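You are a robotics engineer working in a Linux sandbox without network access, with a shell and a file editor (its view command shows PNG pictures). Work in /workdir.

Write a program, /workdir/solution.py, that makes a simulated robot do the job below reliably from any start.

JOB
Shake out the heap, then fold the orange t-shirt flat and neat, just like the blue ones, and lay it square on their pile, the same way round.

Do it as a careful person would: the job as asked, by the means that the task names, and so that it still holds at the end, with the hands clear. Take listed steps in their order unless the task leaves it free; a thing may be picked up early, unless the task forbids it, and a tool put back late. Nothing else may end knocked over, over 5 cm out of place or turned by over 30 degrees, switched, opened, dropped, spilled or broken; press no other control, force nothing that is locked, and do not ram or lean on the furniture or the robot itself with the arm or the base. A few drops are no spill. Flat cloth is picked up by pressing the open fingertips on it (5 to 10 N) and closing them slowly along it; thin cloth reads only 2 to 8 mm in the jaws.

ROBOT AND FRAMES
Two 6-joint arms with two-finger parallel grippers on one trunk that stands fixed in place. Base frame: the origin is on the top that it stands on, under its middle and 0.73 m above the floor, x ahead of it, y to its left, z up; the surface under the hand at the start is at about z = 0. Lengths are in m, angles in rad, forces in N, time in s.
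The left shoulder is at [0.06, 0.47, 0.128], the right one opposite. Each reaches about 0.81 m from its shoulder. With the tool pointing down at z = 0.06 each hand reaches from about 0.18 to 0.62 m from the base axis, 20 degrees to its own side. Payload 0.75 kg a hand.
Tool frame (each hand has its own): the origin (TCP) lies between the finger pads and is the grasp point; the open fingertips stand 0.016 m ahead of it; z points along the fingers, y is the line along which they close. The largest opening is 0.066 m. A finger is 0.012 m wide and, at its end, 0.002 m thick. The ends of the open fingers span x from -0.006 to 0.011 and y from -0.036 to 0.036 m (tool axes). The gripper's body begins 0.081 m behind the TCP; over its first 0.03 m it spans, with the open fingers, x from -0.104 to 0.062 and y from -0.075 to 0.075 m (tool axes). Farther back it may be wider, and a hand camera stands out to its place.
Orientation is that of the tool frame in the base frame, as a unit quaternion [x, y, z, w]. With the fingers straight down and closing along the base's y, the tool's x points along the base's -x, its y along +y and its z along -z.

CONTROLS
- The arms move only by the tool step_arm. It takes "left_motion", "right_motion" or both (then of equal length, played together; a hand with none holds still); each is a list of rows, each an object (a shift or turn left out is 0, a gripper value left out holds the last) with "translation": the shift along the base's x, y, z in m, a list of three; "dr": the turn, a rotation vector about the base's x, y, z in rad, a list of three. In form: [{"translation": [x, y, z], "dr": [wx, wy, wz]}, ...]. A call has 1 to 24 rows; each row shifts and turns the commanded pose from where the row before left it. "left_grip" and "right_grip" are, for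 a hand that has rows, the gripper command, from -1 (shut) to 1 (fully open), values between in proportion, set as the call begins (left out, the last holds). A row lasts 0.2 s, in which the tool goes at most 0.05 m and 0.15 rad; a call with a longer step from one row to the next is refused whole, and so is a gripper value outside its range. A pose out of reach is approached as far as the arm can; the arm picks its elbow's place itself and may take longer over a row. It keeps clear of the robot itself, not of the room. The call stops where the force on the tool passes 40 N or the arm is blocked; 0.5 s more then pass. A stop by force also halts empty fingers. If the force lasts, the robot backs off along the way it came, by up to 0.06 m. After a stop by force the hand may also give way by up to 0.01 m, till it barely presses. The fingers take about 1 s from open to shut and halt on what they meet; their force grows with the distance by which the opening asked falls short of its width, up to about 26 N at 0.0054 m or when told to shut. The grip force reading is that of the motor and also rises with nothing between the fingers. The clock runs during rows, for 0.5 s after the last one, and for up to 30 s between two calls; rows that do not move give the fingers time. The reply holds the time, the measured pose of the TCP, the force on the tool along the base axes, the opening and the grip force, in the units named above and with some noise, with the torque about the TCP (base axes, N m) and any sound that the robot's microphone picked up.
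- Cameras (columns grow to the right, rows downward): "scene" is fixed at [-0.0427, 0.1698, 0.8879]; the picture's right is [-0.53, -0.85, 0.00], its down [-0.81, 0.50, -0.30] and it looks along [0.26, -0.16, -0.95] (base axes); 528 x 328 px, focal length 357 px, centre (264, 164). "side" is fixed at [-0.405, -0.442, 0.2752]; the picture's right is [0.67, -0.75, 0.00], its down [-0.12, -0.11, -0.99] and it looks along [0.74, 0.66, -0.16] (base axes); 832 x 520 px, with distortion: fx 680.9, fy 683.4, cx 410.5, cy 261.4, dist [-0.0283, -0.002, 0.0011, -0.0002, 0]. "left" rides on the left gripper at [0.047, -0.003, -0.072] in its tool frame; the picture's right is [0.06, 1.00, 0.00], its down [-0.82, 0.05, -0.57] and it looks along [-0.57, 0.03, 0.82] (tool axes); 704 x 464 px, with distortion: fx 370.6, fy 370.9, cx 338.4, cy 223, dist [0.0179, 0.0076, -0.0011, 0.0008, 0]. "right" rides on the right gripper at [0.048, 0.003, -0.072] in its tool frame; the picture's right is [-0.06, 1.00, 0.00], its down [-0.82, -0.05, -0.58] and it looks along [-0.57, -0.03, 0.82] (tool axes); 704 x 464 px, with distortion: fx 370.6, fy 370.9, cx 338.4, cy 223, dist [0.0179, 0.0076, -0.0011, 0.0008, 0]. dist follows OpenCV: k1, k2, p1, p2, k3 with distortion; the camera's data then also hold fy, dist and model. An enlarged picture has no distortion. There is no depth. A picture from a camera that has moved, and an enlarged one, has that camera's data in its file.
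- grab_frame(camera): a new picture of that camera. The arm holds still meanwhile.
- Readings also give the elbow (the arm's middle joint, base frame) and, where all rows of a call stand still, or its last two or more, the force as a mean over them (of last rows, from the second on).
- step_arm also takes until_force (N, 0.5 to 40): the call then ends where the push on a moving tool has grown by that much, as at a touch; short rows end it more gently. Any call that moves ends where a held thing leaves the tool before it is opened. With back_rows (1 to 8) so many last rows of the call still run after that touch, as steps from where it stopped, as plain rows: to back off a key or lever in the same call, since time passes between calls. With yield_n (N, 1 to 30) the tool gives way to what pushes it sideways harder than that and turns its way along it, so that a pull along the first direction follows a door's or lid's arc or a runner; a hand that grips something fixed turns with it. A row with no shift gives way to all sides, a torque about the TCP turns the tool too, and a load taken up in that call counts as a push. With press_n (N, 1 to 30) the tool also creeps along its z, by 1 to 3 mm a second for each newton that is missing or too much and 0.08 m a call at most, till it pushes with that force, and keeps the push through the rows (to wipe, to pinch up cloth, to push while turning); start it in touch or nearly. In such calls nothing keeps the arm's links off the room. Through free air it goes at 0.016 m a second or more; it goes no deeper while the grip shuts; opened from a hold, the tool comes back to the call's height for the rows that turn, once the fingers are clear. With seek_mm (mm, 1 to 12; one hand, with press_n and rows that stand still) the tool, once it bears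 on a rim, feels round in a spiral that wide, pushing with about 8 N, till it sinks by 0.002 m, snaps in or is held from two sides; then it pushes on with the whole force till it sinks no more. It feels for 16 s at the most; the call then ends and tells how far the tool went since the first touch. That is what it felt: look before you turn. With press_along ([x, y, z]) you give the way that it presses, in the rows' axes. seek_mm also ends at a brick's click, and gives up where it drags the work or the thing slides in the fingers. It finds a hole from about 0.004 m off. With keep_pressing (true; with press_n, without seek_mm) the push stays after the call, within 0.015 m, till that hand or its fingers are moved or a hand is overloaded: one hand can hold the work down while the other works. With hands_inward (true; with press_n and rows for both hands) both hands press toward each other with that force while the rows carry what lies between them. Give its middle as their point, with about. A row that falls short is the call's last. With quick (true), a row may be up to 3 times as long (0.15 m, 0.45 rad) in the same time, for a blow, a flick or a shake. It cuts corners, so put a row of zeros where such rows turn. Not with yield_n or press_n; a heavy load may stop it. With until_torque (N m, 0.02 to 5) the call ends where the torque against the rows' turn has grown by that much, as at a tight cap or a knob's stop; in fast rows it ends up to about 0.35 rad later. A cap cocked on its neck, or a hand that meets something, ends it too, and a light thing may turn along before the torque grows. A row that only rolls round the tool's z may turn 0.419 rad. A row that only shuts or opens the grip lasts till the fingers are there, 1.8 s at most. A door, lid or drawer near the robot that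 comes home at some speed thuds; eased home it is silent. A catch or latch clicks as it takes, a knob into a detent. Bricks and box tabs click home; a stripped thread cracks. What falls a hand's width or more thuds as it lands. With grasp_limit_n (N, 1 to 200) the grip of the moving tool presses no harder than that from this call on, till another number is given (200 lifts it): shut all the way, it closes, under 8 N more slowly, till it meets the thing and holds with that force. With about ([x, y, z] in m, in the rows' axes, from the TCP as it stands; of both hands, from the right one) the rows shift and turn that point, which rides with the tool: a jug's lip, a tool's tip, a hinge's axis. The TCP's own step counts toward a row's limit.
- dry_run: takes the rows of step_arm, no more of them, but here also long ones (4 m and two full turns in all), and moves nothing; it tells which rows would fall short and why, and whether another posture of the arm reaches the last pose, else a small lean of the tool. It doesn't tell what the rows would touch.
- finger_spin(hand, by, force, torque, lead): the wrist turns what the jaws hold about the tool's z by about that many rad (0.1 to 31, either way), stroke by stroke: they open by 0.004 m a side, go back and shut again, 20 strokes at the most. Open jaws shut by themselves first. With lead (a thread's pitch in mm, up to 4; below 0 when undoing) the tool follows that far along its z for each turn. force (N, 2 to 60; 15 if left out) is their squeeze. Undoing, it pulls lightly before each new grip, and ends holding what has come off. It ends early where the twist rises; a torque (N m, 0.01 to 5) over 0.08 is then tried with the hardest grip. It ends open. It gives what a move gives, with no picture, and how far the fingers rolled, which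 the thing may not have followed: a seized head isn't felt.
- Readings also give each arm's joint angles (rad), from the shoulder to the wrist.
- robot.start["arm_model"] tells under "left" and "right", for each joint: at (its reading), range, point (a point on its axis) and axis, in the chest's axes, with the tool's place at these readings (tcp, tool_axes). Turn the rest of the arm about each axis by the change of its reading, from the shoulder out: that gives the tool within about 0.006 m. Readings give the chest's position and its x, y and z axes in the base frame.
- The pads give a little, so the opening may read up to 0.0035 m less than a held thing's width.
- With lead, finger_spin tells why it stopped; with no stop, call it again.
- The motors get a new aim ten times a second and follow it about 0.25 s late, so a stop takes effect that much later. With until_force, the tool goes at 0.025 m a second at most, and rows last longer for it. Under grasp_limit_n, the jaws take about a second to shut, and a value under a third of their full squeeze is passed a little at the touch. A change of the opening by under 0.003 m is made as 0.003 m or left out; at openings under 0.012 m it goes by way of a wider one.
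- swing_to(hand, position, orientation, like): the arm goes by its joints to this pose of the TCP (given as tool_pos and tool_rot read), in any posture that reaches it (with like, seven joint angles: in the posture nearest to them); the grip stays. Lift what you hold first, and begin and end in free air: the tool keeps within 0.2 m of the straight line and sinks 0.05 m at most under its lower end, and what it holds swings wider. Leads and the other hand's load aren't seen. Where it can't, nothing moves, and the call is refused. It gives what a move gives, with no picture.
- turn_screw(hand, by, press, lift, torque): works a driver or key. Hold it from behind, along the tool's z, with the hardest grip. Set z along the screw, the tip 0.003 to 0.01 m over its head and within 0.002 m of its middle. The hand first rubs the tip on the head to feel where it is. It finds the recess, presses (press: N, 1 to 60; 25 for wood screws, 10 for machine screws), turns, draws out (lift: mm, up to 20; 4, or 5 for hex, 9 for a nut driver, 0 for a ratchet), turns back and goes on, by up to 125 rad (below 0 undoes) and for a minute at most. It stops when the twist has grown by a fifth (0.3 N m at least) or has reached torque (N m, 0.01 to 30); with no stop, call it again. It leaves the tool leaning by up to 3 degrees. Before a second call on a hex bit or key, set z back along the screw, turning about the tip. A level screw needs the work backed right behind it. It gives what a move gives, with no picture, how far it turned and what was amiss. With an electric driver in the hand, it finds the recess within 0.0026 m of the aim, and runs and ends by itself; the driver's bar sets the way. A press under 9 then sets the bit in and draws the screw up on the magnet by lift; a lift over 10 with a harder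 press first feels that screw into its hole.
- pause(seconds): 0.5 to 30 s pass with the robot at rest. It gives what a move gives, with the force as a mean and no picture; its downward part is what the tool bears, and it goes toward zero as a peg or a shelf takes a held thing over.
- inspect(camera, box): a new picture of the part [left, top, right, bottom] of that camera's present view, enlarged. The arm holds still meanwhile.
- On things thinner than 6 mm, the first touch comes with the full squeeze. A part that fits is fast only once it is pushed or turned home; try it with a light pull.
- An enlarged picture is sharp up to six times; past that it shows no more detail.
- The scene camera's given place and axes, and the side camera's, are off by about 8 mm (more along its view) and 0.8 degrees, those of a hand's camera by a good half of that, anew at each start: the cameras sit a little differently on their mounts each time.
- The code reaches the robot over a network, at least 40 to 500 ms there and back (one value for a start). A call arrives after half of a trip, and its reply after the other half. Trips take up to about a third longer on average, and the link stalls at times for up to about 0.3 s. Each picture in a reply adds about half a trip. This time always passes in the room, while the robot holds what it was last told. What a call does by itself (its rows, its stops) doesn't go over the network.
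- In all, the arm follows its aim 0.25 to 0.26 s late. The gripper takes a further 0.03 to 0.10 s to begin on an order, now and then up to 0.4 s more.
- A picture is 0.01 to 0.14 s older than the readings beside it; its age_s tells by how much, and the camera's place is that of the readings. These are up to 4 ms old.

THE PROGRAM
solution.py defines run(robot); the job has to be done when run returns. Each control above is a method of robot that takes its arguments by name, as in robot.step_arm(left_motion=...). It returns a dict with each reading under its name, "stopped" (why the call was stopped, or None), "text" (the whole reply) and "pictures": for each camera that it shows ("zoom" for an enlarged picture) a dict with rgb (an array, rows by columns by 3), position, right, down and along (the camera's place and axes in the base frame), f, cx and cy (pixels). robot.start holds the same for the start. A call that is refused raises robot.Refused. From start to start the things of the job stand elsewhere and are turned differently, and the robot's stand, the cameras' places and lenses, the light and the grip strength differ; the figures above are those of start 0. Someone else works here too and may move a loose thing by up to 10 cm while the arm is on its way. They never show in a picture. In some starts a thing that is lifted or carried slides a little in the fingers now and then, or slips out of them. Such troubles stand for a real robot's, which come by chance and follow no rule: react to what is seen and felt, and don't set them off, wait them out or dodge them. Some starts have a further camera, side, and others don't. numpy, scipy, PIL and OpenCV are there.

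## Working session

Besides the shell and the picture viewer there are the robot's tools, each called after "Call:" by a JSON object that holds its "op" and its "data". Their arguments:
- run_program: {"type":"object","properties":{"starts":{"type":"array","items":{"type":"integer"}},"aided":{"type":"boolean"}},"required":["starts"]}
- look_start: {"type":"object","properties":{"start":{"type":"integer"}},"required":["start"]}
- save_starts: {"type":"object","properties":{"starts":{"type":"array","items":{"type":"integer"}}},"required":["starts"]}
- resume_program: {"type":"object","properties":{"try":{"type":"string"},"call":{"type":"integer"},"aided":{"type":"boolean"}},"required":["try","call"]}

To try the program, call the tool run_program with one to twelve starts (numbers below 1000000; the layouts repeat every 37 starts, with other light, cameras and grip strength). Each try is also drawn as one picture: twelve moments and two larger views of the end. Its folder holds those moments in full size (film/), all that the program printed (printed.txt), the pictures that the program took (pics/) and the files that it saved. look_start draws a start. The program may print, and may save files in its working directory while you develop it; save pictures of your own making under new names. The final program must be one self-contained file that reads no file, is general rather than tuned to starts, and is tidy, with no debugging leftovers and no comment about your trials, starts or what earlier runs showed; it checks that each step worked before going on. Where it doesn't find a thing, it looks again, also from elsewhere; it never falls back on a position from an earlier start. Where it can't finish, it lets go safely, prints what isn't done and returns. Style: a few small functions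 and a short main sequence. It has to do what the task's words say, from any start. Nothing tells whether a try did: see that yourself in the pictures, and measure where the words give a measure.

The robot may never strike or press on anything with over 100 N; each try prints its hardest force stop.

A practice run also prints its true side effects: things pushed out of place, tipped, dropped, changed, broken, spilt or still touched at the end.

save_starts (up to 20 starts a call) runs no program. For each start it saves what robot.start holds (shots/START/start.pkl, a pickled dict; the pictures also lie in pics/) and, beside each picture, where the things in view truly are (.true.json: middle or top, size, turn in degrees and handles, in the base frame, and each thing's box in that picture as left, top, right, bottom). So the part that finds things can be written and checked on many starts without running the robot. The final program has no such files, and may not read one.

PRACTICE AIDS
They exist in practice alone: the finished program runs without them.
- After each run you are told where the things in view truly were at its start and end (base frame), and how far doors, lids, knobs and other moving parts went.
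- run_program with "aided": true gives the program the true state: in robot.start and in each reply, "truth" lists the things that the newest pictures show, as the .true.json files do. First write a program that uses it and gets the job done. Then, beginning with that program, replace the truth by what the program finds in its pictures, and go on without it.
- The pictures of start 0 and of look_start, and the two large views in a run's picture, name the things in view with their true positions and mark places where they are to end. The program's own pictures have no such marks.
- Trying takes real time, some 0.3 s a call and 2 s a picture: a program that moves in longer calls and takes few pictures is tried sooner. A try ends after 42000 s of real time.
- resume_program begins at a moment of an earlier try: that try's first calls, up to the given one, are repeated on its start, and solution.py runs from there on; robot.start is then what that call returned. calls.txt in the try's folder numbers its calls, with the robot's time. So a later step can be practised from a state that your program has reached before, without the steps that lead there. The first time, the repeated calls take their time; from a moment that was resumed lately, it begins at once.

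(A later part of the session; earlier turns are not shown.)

View /workdir/pics/m0.png

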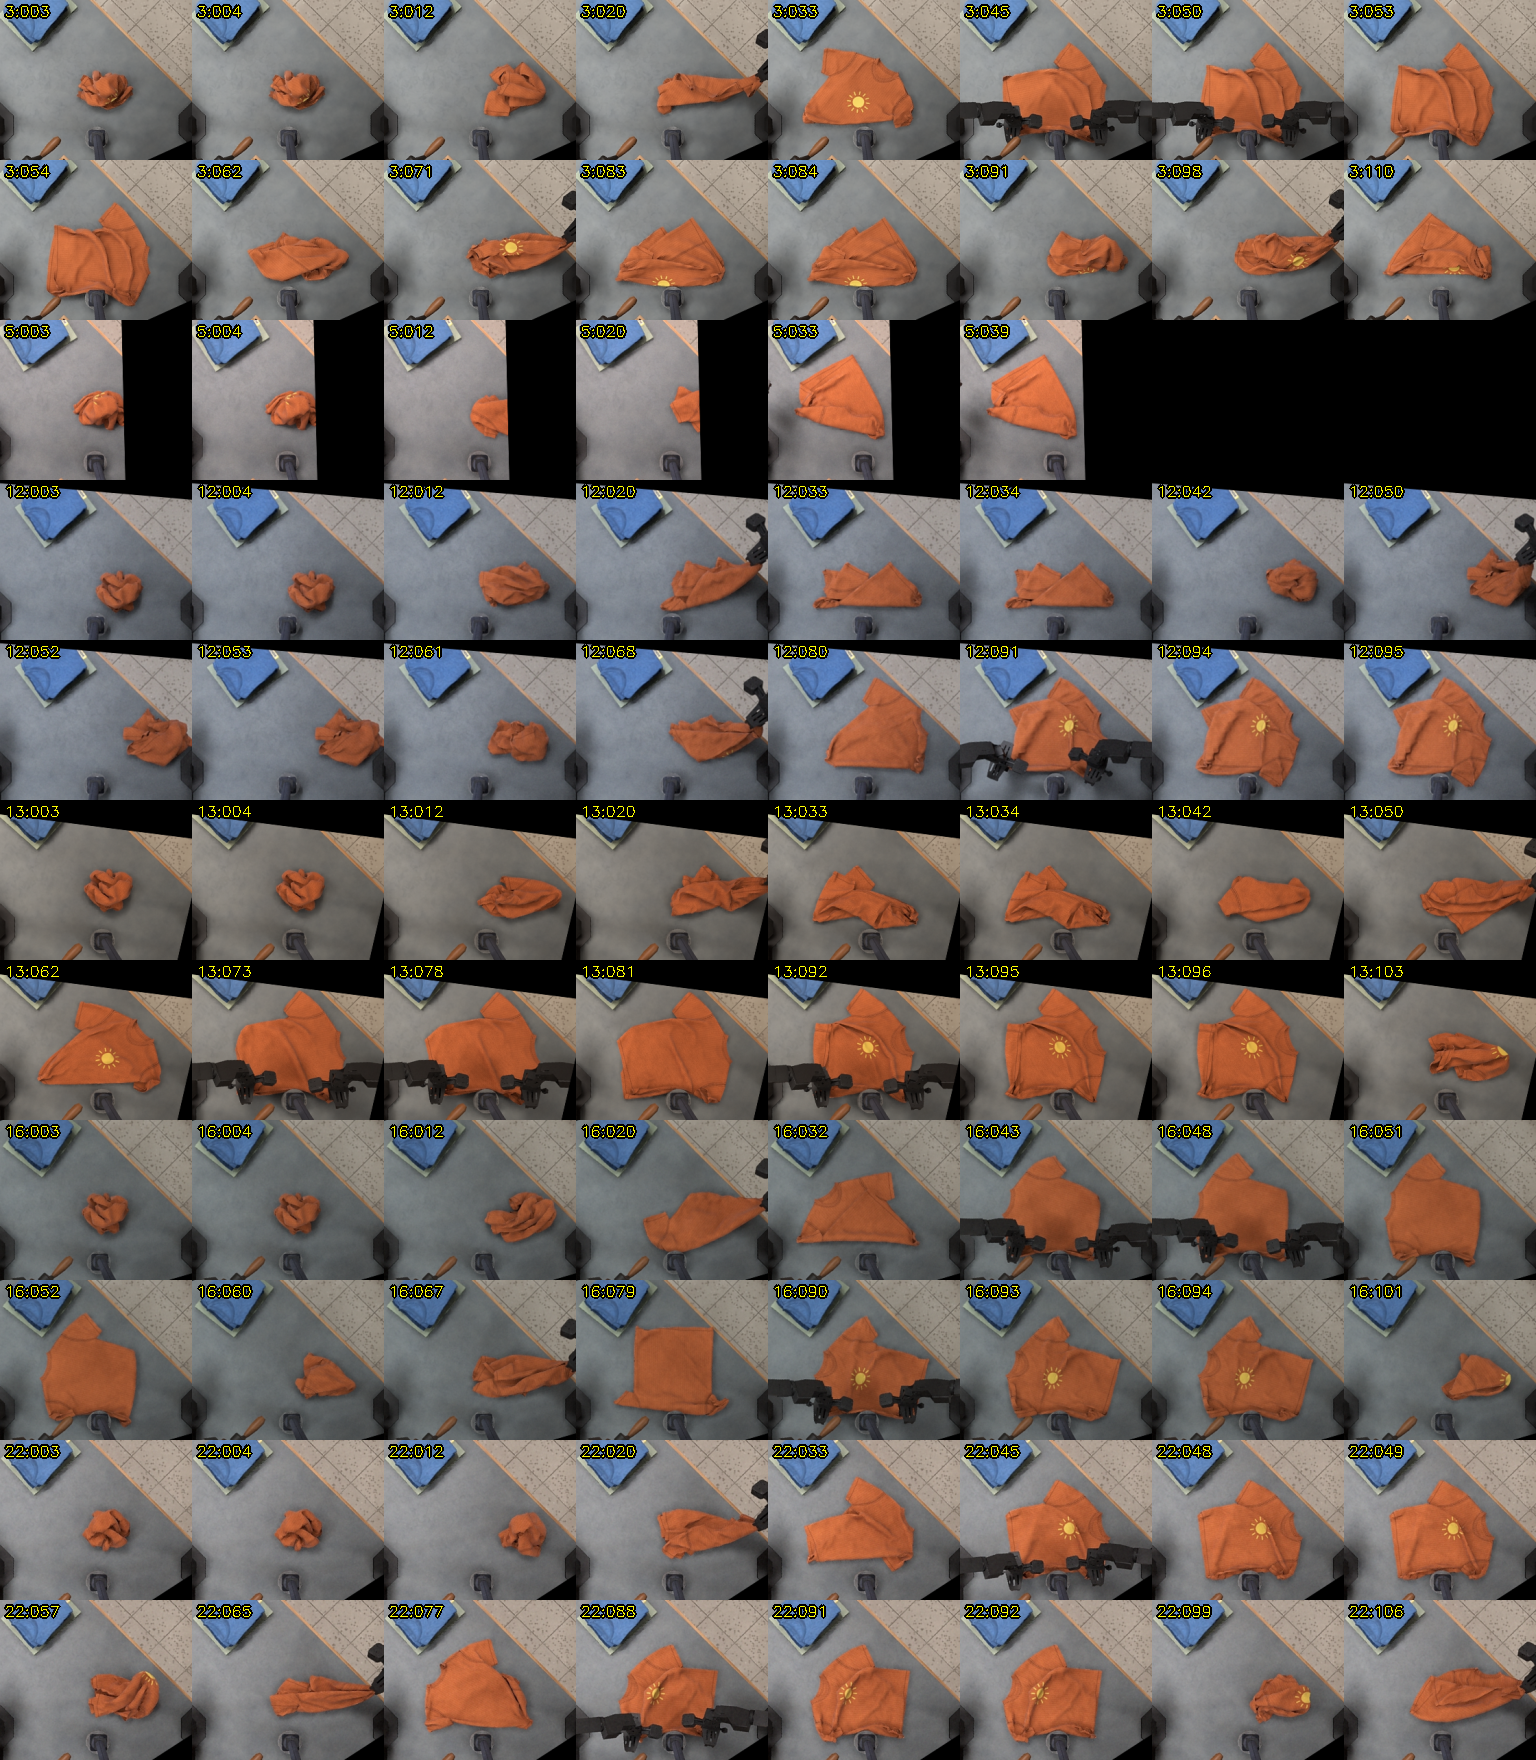

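```bash
cd /workdir && cat dev/job.py | sed -n 1,470p
```

```text
"""Shake out the orange t-shirt, fold it like the blue ones and lay it on their pile."""
from collections import namedtuple
from contextlib import suppress

import cv2
import numpy as np
from numpy.linalg import norm
from scipy import ndimage
from scipy.spatial.transform import Rotation

HANDS = ("left", "right")
OTHER = {"left": "right", "right": "left"}
SIDE = {"left": 1.0, "right": -1.0}
SHOULDER = {h: np.array([0.06, 0.47 * SIDE[h], 0.128]) for h in HANDS}
LIMB, WRIST_REACH, WRIST_BEND, WRIST_ROLL, HAND_LENGTH, TIP, FULL_GAP = 0.303, 0.58, (0.18, 2.0), 2.8, 0.216, 0.016, 0.066

# Pictures are resampled onto this map of the table.
CELL = 0.002
GRID = np.stack(np.meshgrid(np.arange(0.9, -0.2, -CELL), np.arange(0.6, -0.5, -CELL), indexing="ij"), -1)

# The flat shirt, as (across, toward the hem) from its middle.
HALF_WIDTH, PILE_TOP, RUN_UP = 0.102, 0.053, 0.34
HALF = np.array([(0.03, -0.222), (0.058, -0.236), (0.16, -0.191), (0.268, -0.128), (0.215, -0.031),
                 (0.173, -0.041), (0.173, 0.236)])
OUTLINE = np.vstack([HALF, HALF[::-1] * (-1, 1)])
HOLDS = np.array([(0.16, 0.22), (0.246, -0.122)])  # hem corner, sleeve tip
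FOLDED = np.array([(0.06, -0.109), (0.1, -0.094), (0.101, 0.05), (0.095, 0.115)])


class Setback(Exception):
    """A step did not work out."""


def note(*a): pass


def require(condition, complaint):
    if not condition:
        raise Setback(complaint)


# ---------------------------------------------------------------- geometry

def at(xy, z):
    return np.array([xy[0], xy[1], z])


def direction(v):
    return np.arctan2(v[1], v[0])


def heading(angle):
    return np.stack([np.cos(angle), np.sin(angle)], -1)


def turned(points, angle):
    return points[..., :1] * heading(angle) + points[..., 1:] * heading(angle + np.pi / 2)


def reach(hand, xy):
    return norm(xy - SHOULDER[hand][:2], axis=-1)


def along(polygon, step):
    return np.vstack([np.linspace(p, q, 1 + int(norm(q - p) / step), endpoint=False)
                      for p, q in zip(polygon, np.roll(polygon, -1, 0))])


class Site(namedtuple("Site", "middle angle hem_hand")):
    """A shirt lying crosswise before the robot, its hem toward one hand."""

    def point(self, away, toward_hem):
        return self.middle + turned(np.array([away, toward_hem * SIDE[self.hem_hand]]), self.angle)

    def local(self, xy):
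        return turned(xy - self.middle, -self.angle) * (1, SIDE[self.hem_hand])

    def distance(self):
        return np.sum(self.middle * heading(self.angle), -1)

    def yaw(self, hand):
        return self.angle - SIDE[hand] * np.pi / 2

    def holds(self):
        return zip((self.hem_hand, OTHER[self.hem_hand]), HOLDS)


# ---------------------------------------------------------------- pictures

def cells(points):
    return np.rint((GRID[0, 0] - points) / CELL).astype(np.int32)


def sample(field, points):
    i = np.clip(cells(points), 0, np.array(field.shape) - 1)
    return field[i[..., 0], i[..., 1]]


def filled(polygon):
    return cv2.fillPoly(np.zeros(GRID.shape[:2], np.uint8), [cells(polygon)[:, ::-1].copy()], 1) > 0


def depth_in(mask):
    """Distance from the mask's edge, positive inside."""
    inside, outside = (cv2.distanceTransform(m.astype(np.uint8), cv2.DIST_L2, 5).clip(0.5, 999) for m in (mask, ~mask))
    return (inside - outside) * CELL


def grown(mask, by):
    return depth_in(mask) > -by


def largest(mask):
    labels, count = ndimage.label(ndimage.binary_opening(mask, iterations=2))
    return ndimage.binary_fill_holes(labels == 1 + np.argmax(np.bincount(labels.ravel(), minlength=2)[1:]))


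def further_in(mask, xy, by):
    points = GRID[mask]
    distances = norm(points - xy, axis=1)
    return xy + by * heading(direction(points[distances < distances.min() + 0.05].mean(0) - xy))


def project(pic, points):
    d = points - pic["position"]
    depth = np.maximum(d @ pic["along"], 1e-3)
    x, y = d @ pic["right"] / depth, d @ pic["down"] / depth
    k1, k2 = pic.get("dist", (0, 0))[:2]
    r = np.minimum(x * x + y * y, 4)
    k = 1 + r * (k1 + r * k2)
    return np.stack([pic["cx"] + pic["f"] * x * k, pic["cy"] + pic.get("fy", pic["f"]) * y * k], -1)


def top_view(pic, z=0.005, part=True):
    """The picture (or a part of it) as a map of the plane at height z; black where it shows nothing."""
    uv = project(pic, np.dstack([GRID, np.full(GRID.shape[:2], z)])).astype(np.float32) - 0.5
    return cv2.remap(np.maximum(pic["rgb"], 1) * part, uv[..., 0], uv[..., 1], cv2.INTER_LINEAR)


def channels(view):
    return cv2.GaussianBlur(view.astype(np.float32), (0, 0), 0.7).transpose(2, 0, 1)


def orange(view):
    r, g, b = channels(view)
    return (r > 0.98 * g) & (r > 1.7 * b) & (r > 35)


def blue(view):
    r, g, b = channels(view)
    return (b > 1.45 * r) & (b > 1.17 * g) & (b > 20)


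def shows_print(view, cloth):
    r, g, b = channels(view)
    return np.sum((g > 0.72 * r) & (g > 1.5 * b) & grown(cloth, -0.01)) * CELL ** 2 > 2e-4


def free_table(view, cloth):
    """The plain surface that the cloth lies on."""
    log = np.log(view.astype(np.float32) + 12)
    slope = np.max([ndimage.gaussian_gradient_magnitude(log[..., c], 1.5) for c in range(3)], 0)
    plain = ((slope < 0.03) | grown(cloth, 0.022)) & view.any(2)
    labels, _ = ndimage.label(ndimage.binary_opening(plain, iterations=4))
    return grown(grown(labels == np.bincount(labels[cloth]).argmax(), 0.012), -0.006)


# ---------------------------------------------------------------- the shirt's outline
# A fit is (x, y, turn, fold normal, fold distance): the flat shirt, folded over along at most one line.

MAP_MIDDLE = GRID.mean((0, 1))
PATTERN = depth_in(filled(OUTLINE + MAP_MIDDLE))
RIM = along(OUTLINE, 0.03)


def past_fold(fit, q):
    normal = heading(fit[..., 3:4])
    return q[..., :1] * normal[..., :1] + q[..., 1:] * normal[..., 1:] - fit[..., None, 4:], normal


def placed(fit, q):
    d, normal = past_fold(fit, q)
    return turned(q - 2 * np.maximum(d, 0) * normal, fit[..., 2:3]) + fit[..., None, :2]


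def fit_depth(fit, points):
    q = turned(points - fit[..., None, :2], -fit[..., 2:3])
    d, normal = past_fold(fit, q)
    layers = sample(PATTERN, q + MAP_MIDDLE), sample(PATTERN, q - 2 * d * normal + MAP_MIDDLE)
    return np.minimum(-d[..., 0], np.maximum(*layers))


def search(cost, seeds, spread, breadth=300, rounds=50):
    """Minimise cost by shrinking random steps from the best of the seeds."""
    rng, costs = np.random.default_rng(0), cost(seeds)
    for keep, scale in zip(np.geomspace(breadth, 6, rounds).astype(int), np.geomspace(1, 0.05, rounds)):
        seeds, costs = seeds[np.argsort(costs)[:keep]], np.sort(costs)[:keep]
        trials = seeds + rng.normal(size=(max(3, breadth // keep), *seeds.shape)) * spread * scale
        trials, costs = np.vstack([seeds[None], trials]), np.vstack([costs, cost(trials)])
        seeds, costs = trials[costs.argmin(0), np.arange(len(seeds))], costs.min(0)
    return seeds[costs.argmin()], costs.min()


def misfit(*distances):
    return sum(np.log1p((d / 0.008) ** 2).mean(-1) for d in distances)


def edge_points(mask, hidden):
    edge = GRID[mask & ~ndimage.binary_erosion(mask) & ~grown(hidden & ~mask, 0.006)]
    require(len(edge) > 50, "too little of the cloth's edge is in view")
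    return np.random.default_rng(0).permutation(edge)[:130]


def fit_shirt(cloth, hidden, site=None, fold=1.0):
    """The best fit to the cloth's silhouette; given a site, that of a shirt lying about there, its near side folded at fold."""
    edge, outside = edge_points(cloth, hidden), np.maximum(-depth_in(cloth | hidden), 0)

    def cost(fit):
        return misfit(fit_depth(fit, edge), sample(outside, placed(fit, RIM)))
    if site:
        flip = np.pi * (site.hem_hand == "right")
        guess = [*site.middle, site.angle + flip, np.pi - flip, fold]
        return search(cost, np.tile(guess, (60, 1)), [0.02, 0.02, 0.08, 0.06, 0.012], 60)
    seeds = np.random.default_rng(0).uniform([-0.04, -0.04, 0, 0, 0], [0.04, 0.04, 2 * np.pi, 2 * np.pi, 0.55], (9000, 5))
    seeds[:, 4] **= 2
    seeds[:, :2] += GRID[cloth].mean(0) - placed(seeds, 0.75 * RIM).mean(1)
    return search(cost, seeds, [0.02, 0.02, 0.15, 0.2, 0.025], 600)


def site_of(fit):
    return Site(fit[:2], np.arctan(np.tan(fit[2])), "left" if np.cos(fit[2]) > 0 else "right")


# ---------------------------------------------------------------- the table

class Table:
    """What the scene camera shows of the table, with the hands out of the way."""

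    def __init__(self, robot, offset):
        self.robot, self.offset = robot, offset
        view = self.view()
        heap = largest(orange(view) & (GRID[..., 0] > -0.03))
        require(heap.sum() * CELL ** 2 > 0.004, "the orange shirt is not in view")
        self.clutter = grown(orange(view) & ~grown(heap, 0.016), 0.004)
        self.seen = depth_in(view.any(2))
        self.free = free_table(view, heap)
        self.room = np.min([depth_in(self.free | (self.seen < 0.012)), norm(GRID, axis=2) - 0.05,
                            *(reach(h, GRID) - 0.11 for h in HANDS)], 0)
        self.shaking_site = self.best_site(self.lacks_to_shake, "left")
        self.sites = {h: self.best_site(self.lacks_to_fold, h) for h in HANDS}

    def view(self):
        return top_view(self.robot.grab_frame(camera="scene")["pictures"]["scene"])

    def look(self):
        view = self.view()
        cloth = largest(orange(view) & ~self.clutter)
        require(cloth.sum() * CELL ** 2 > 0.003, "the orange shirt is not in view")
        return cloth, view

    def best_site(self, lacks, hem_hand):
        def cost(p):
            return np.sum(np.maximum(list(lacks(Site(p[..., :2], p[..., 2], hem_hand))), 0) ** 2, 0) + 1e-3 * p[..., 2] ** 2
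        seeds = np.random.default_rng(0).uniform([0.1, -0.2, -0.8], [0.4, 0.2, 0.8], (2000, 3))
        p, c = search(cost, seeds, [0.01, 0.01, 0.05], 40, 20)
        note("site", hem_hand, p.round(3), round(c * 1000, 1))
        return Site(p[:2], p[2], hem_hand)

    def cramped(self, site, outline, ends):
        """By how much a shirt laid at the site lacks room or view, and the hands that lay it lack room or reach."""
        for q in outline:
            yield from (0.3 * (0.03 - sample(field, site.point(*q))) for field in (self.room, self.seen))
        for hand, (a, b) in ends:
            end = site.point(a, b)
            yield from (4 * (0.2 - reach(hand, end)), 4 * (0.15 - norm(end, axis=-1)), 0.4 * (0.05 - end[..., 0]),
                        0.5 * (reach(hand, site.point(RUN_UP, b)) - 0.66))

    def lacks_to_shake(self, site):
        yield from self.cramped(site, along(np.array([(-0.13, -0.27), (0.19, -0.1), (0.19, 0.1), (-0.13, 0.27)]), 0.06),
                                [("left", (-0.11, 0.24)), ("right", (-0.11, -0.24))])
        yield from (9 * (0.18 - site.distance()), 0.2 * (site.distance() - 0.22))
        for hand in HANDS:
            sleeve = site.point(0.18, -0.03 * SIDE[hand])
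            yield from (2 * (0.04 - sample(self.room, sleeve)), 2 * (reach(hand, sleeve) - 0.66))

    def lacks_to_fold(self, site):
        yield from self.cramped(site, RIM[RIM[:, 0] > -0.18][::2], [(h, (0.02 - a, b)) for h, (a, b) in site.holds()])
        yield from (0.02 - sample(self.room, site.point(a, b)) for a in (-0.11, 0.11) for b in np.linspace(-0.23, 0.23, 14))
        for hand, q in site.holds():
            yield from (4 * (0.035 - sample(self.room, site.point(*q))), reach(hand, site.point(*q)) - 0.56)
        yield from (3 * (reach(site.hem_hand, site.point(0.1, -0.18)) - 0.69),
                    3 * (reach(OTHER[site.hem_hand], site.point(0.08, 0.22)) - 0.72), 9 * (0.2 - site.distance()))

    def hold_near(self, cloth, hand, xy, depth=0.013):
        """The spot just inside the cloth's edge that the hand can pinch nearest to xy, and how far off it is."""
        points = GRID[cloth]
        misses = norm(points - xy, axis=1) + 2 * abs(depth_in(cloth)[cloth] - depth) + ~self.can_pinch(hand, points)
        return points[misses.argmin()], misses.min()

    def can_pinch(self, hand, xy):
        return (sample(self.room, xy) > 0.005) & (abs(reach(hand, xy + self.offset[hand]) - 0.445) < 0.275) & (norm(xy, axis=-1) > 0.11)


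# ---------------------------------------------------------------- the arms
# A pose is (x, y, z, yaw, tilt x, tilt y): the fingertips' place, the heading across which they close,
# and the way and angle by which the fingers lean from straight down.

def tilted(tilt):
    return Rotation.from_rotvec(tilt @ np.array([(0, -1, 0), (1, 0, 0)]))


def fingers(tilt):
    return tilted(tilt).apply([0, 0, -1])


def moved(pose, by):
    return pose + np.pad(by, (0, 6 - len(by)))


def within_reach(arm, yaw, tilt):
    """The yaw and tilt nearest to those asked with which the fingertips get to arm from the shoulder."""
    leans, outward = np.linspace(-1, 2, 301), heading(direction(arm))
    tilts = np.multiply(tilt, np.clip((0.77 - norm(arm)) / 0.05, 0, 1)) + leans[:, None] * outward
    wrists = arm - HAND_LENGTH * fingers(tilts)
    span = norm(wrists, axis=1)
    slopes = np.arccos(wrists[:, 2] / span) + np.arccos(np.minimum(span / (2 * LIMB), 1))
    bends = np.pi - np.sum(tilts * heading(direction(wrists.T)), 1) - slopes
    i = np.argmin(np.maximum(span - WRIST_REACH, 0) + abs(bends - np.clip(bends, *WRIST_BEND)) + 0.055 * abs(leans))
    _, elbow_axis, forearm = Rotation.from_euler("ZY", [direction(wrists[i]), slopes[i]]).as_matrix().T
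    wrist_axis = tilted(-tilts[i]).apply(np.cross(forearm, fingers(tilts[i])) + 0.1 * elbow_axis)
    unrolled = direction([wrist_axis[1], -wrist_axis[0]])
    return unrolled if yaw is None else np.clip(yaw, unrolled - WRIST_ROLL, unrolled + WRIST_ROLL), *tilts[i]


def steps_between(start, end, count):
    """The TCP's shifts and turns along the way from one pose to another."""
    poses = np.linspace(start, end, count + 1)
    turns = tilted(poses[:, 4:]) * Rotation.from_rotvec(poses[:, 3:4] * (0, 0, 1))
    return np.diff(poses[:, :3] - TIP * fingers(poses[:, 4:]), axis=0), (turns[1:] * turns[:-1].inv()).as_rotvec()


class Arms:
    """Both arms, moved by the places of their fingertips."""

    def __init__(self, robot):
        self.robot, self.now = robot, robot.start
        self.aim = {h: self.measured(h) for h in HANDS}
        self.offset = {h: np.zeros(2) for h in HANDS}  # from the scene camera's map to each hand's own

    def measured(self, hand):
        turn, joints = Rotation.from_quat(self.now[hand + "_tool_rot"]), self.now[hand + "_joint angles"]
        ahead = turn.apply([0, 0, 1])
        tilt = np.arctan2(norm(ahead[:2]), -ahead[2]) * heading(direction(ahead))
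        yaw = np.unwrap([SIDE[hand] * (joints[-1] - joints[0]), direction((tilted(-tilt) * turn).apply([-1, 0, 0]))])[1]
        return np.array([*self.now[hand + "_tool_pos"] + TIP * ahead, yaw, *tilt])

    def tip(self, hand):
        return self.measured(hand)[:3] - at(self.offset[hand], 0)

    def holds(self, hand, least=0.0004):
        return least < self.now[hand + "_finger_gap"] < 0.025

    def pose(self, hand, xy, z, yaw=None, tilt=(0, 0)):
        tip = at(xy + self.offset[hand], z)
        return np.array([*tip, *within_reach(tip - SHOULDER[hand], yaw, tilt)])

    def withdrawn(self, hand, by):
        return moved(self.aim[hand], -by * fingers(self.aim[hand][4:]))

    def shifted(self, hand, by):
        x, y, z, yaw, *tilt = moved(self.aim[hand], by)
        return self.pose(hand, (x, y) - self.offset[hand], z, yaw, tilt)

    def parked(self, hand):
        return self.pose(hand, (0.29, 0.42 * SIDE[hand]), 0.18)

    def call(self, rows, ends, gap, **options):
        grips = {} if gap is None else {h + "_grip": 2 * gap / FULL_GAP - 1 for h in rows}
        self.now = self.robot.step_arm(**{h + "_motion": r for h, r in rows.items()}, **grips, **options)
        for h, end in ends.items():
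            pose = self.measured(h)
            sag = 0.01 if rows[h][-1]["translation"][2] < -0.01 else 0.05  # friction holds a rising arm low
            lag = np.clip(end - pose, (-0.01, -0.01, -0.01, -0.1, -0.1, -0.1), (0.01, 0.01, sag, 0.1, 0.1, 0.1))
            if "press_n" in options:
                lag[2] = -0.006
            self.aim[h] = pose if self.now["stopped"] else pose + lag
        require(not self.now["stopped"], self.now["stopped"])
        require(all(norm((ends[h] - self.aim[h])[:2]) < 0.03 for h in ends), "an arm fell short of its aim")

    def go(self, paths, gap=None, step=0.049, **options):
        """Lead each hand through its list of poses, the hands keeping time with each other."""
        rows, poses = {h: [] for h in paths}, {h: [self.aim[h]] for h in paths}
        for i in range(max(map(len, paths.values()))):
            legs = {h: (poses[h][-1], path[min(i, len(path) - 1)]) for h, path in paths.items()}
            longest = 8 * norm([steps_between(*leg, 8) for leg in legs.values()], axis=3).max((0, 2))
            count = 1 + int(max(longest / (step, max(0.145, 3 * step))))
            for h, leg in legs.items():
                rows[h] += [{"translation": d.tolist(), "dr": w.tolist()} for d, w in zip(*steps_between(*leg, count))]
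                poses[h] += list(np.linspace(*leg, count + 1)[1:])
        if step > 0.05:
            options["quick"] = True
        for i in range(0, max(map(len, rows.values())), 24):
            self.call({h: rows[h][i:i + 24] for h in paths}, {h: poses[h][:i + 25][-1] for h in paths}, gap, **options)

    def carry(self, paths, **options):
        self.go(paths, **options)
        require(all(map(self.holds, paths)), "the cloth slipped from the fingers")

    def settle(self, poses):
        """Make up for what the soft joints have left of the way to these poses."""
        self.carry({h: 2 * [moved(self.aim[h], np.clip(pose - self.measured(h), -0.02, 0.02)[:3])] for h, pose in poses.items()})

    def let_go(self, hands=HANDS, gap=0.035, brush=None):
        """Open the fingers and draw them back, or on by the shift brush to wipe the held edge flat; then park."""
        paths = {}
        for h in hands:
            back = -fingers(self.aim[h][4:])
            clear = 0.04 * back if brush is None else at(brush, 0.012)
            paths[h] = [self.shifted(h, by) for by in (0.001 * back, 0.002 * back, clear / 2, clear, clear + 0.01 * back + (0, 0, 0.06))] + [self.parked(h)]
        self.go(paths, gap, 0.09)

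    def sight(self, hand, xy, cloth, colour=orange, z=0.005):
        """Match the hand camera's view of the cloth near xy with the map, and so correct that hand's offset."""
        pic = self.robot.grab_frame(camera=hand)["pictures"][hand]
        u, v = project(pic, self.measured(hand)[:3])
        rows, columns = np.indices(pic["rgb"].shape[:2])[..., None]
        clear = (rows < v - 0.11 * pic["f"]) | (abs(columns - u) < (5 * self.now[hand + "_finger_gap"] - 0.06) * pic["f"])
        found = colour(top_view(pic, z))
        known = grown(top_view(pic, z, clear).any(2), -0.003) & (norm(GRID - xy - self.offset[hand], axis=2) < 0.08)
        if found[known].sum() < 60:
            return
        steps = np.arange(-0.04, 0.041, CELL)
        shifts = np.stack(np.meshgrid(steps, steps), -1).reshape(-1, 2)
        wrong = (sample(cloth, GRID[known][::3] - self.offset[hand] - shifts[:, None]) != found[known][::3]).mean(1)
        best = np.argmin(wrong + 30 * np.sum(shifts ** 2, 1))
        slant = (xy + self.offset[hand] - pic["position"][:2]) / (pic["position"][2] - z)
        doubt = np.clip(norm(slant) - 0.7, 0, 1) * (shifts[best] @ slant) / (slant @ slant)  # seen aslant, raised cloth seems farther off
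        if wrong[best] < 0.2:
            self.offset[hand] = np.clip(self.offset[hand] + shifts[best] - doubt * slant, -0.05, 0.05)
        note("sight", hand, xy.round(3), self.offset[hand].round(3), round(wrong[best], 3))

    def over(self, hand, spot, z, back=0.0):
        xy, yaw, *tilt = spot
        pose = self.pose(hand, xy, z, yaw, *tilt)
        if reach(hand, xy + self.offset[hand]) > 0.59:  # only fingers that close across their lean both meet the table
            level = self.pose(hand, xy, z)[3]
            pose = self.pose(hand, xy, z, level + np.pi * np.fix((pose[3] - level) / 2.2), *tilt)
        return moved(pose, -back * fingers(pose[4:]))

    def hover(self, spots, gap, z=0.0):
        self.go({h: [self.over(h, s, z + up, 0.05) for up in (0.07, 0.025)] for h, s in spots.items()}, gap, 0.07)

    def press(self, paths, gap=None, step=0.049, force=6):
        self.go(paths, gap, step, press_n=force, press_along=[0, 0, -1])

    def touch(self, spots, z=0.0):
        """Press the open fingertips on each hand's (place, yaw, tilt)."""
        for slack in (0.0, 0.01):
            low = {h: z + slack + np.interp(reach(h, s[0]), (0.55, 0.72), (0.004, 0.022)) for h, s in spots.items()}
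            with suppress(Setback):
                return self.press({h: [self.over(h, s, low[h] + up) for up in [0.03] + 7 * [0]] for h, s in spots.items()})

    def pinch(self, spots, z=0.0):
        """Touch the spots and close the fingers; True if all hold cloth."""
        self.touch(spots, z)
        for _ in range(2):
            with suppress(Setback):
                self.press({h: [self.withdrawn(h, 0.0004 * i) for i in range(1, 6)] for h in spots}, 0)
                break
        return all(map(self.holds, spots))
```

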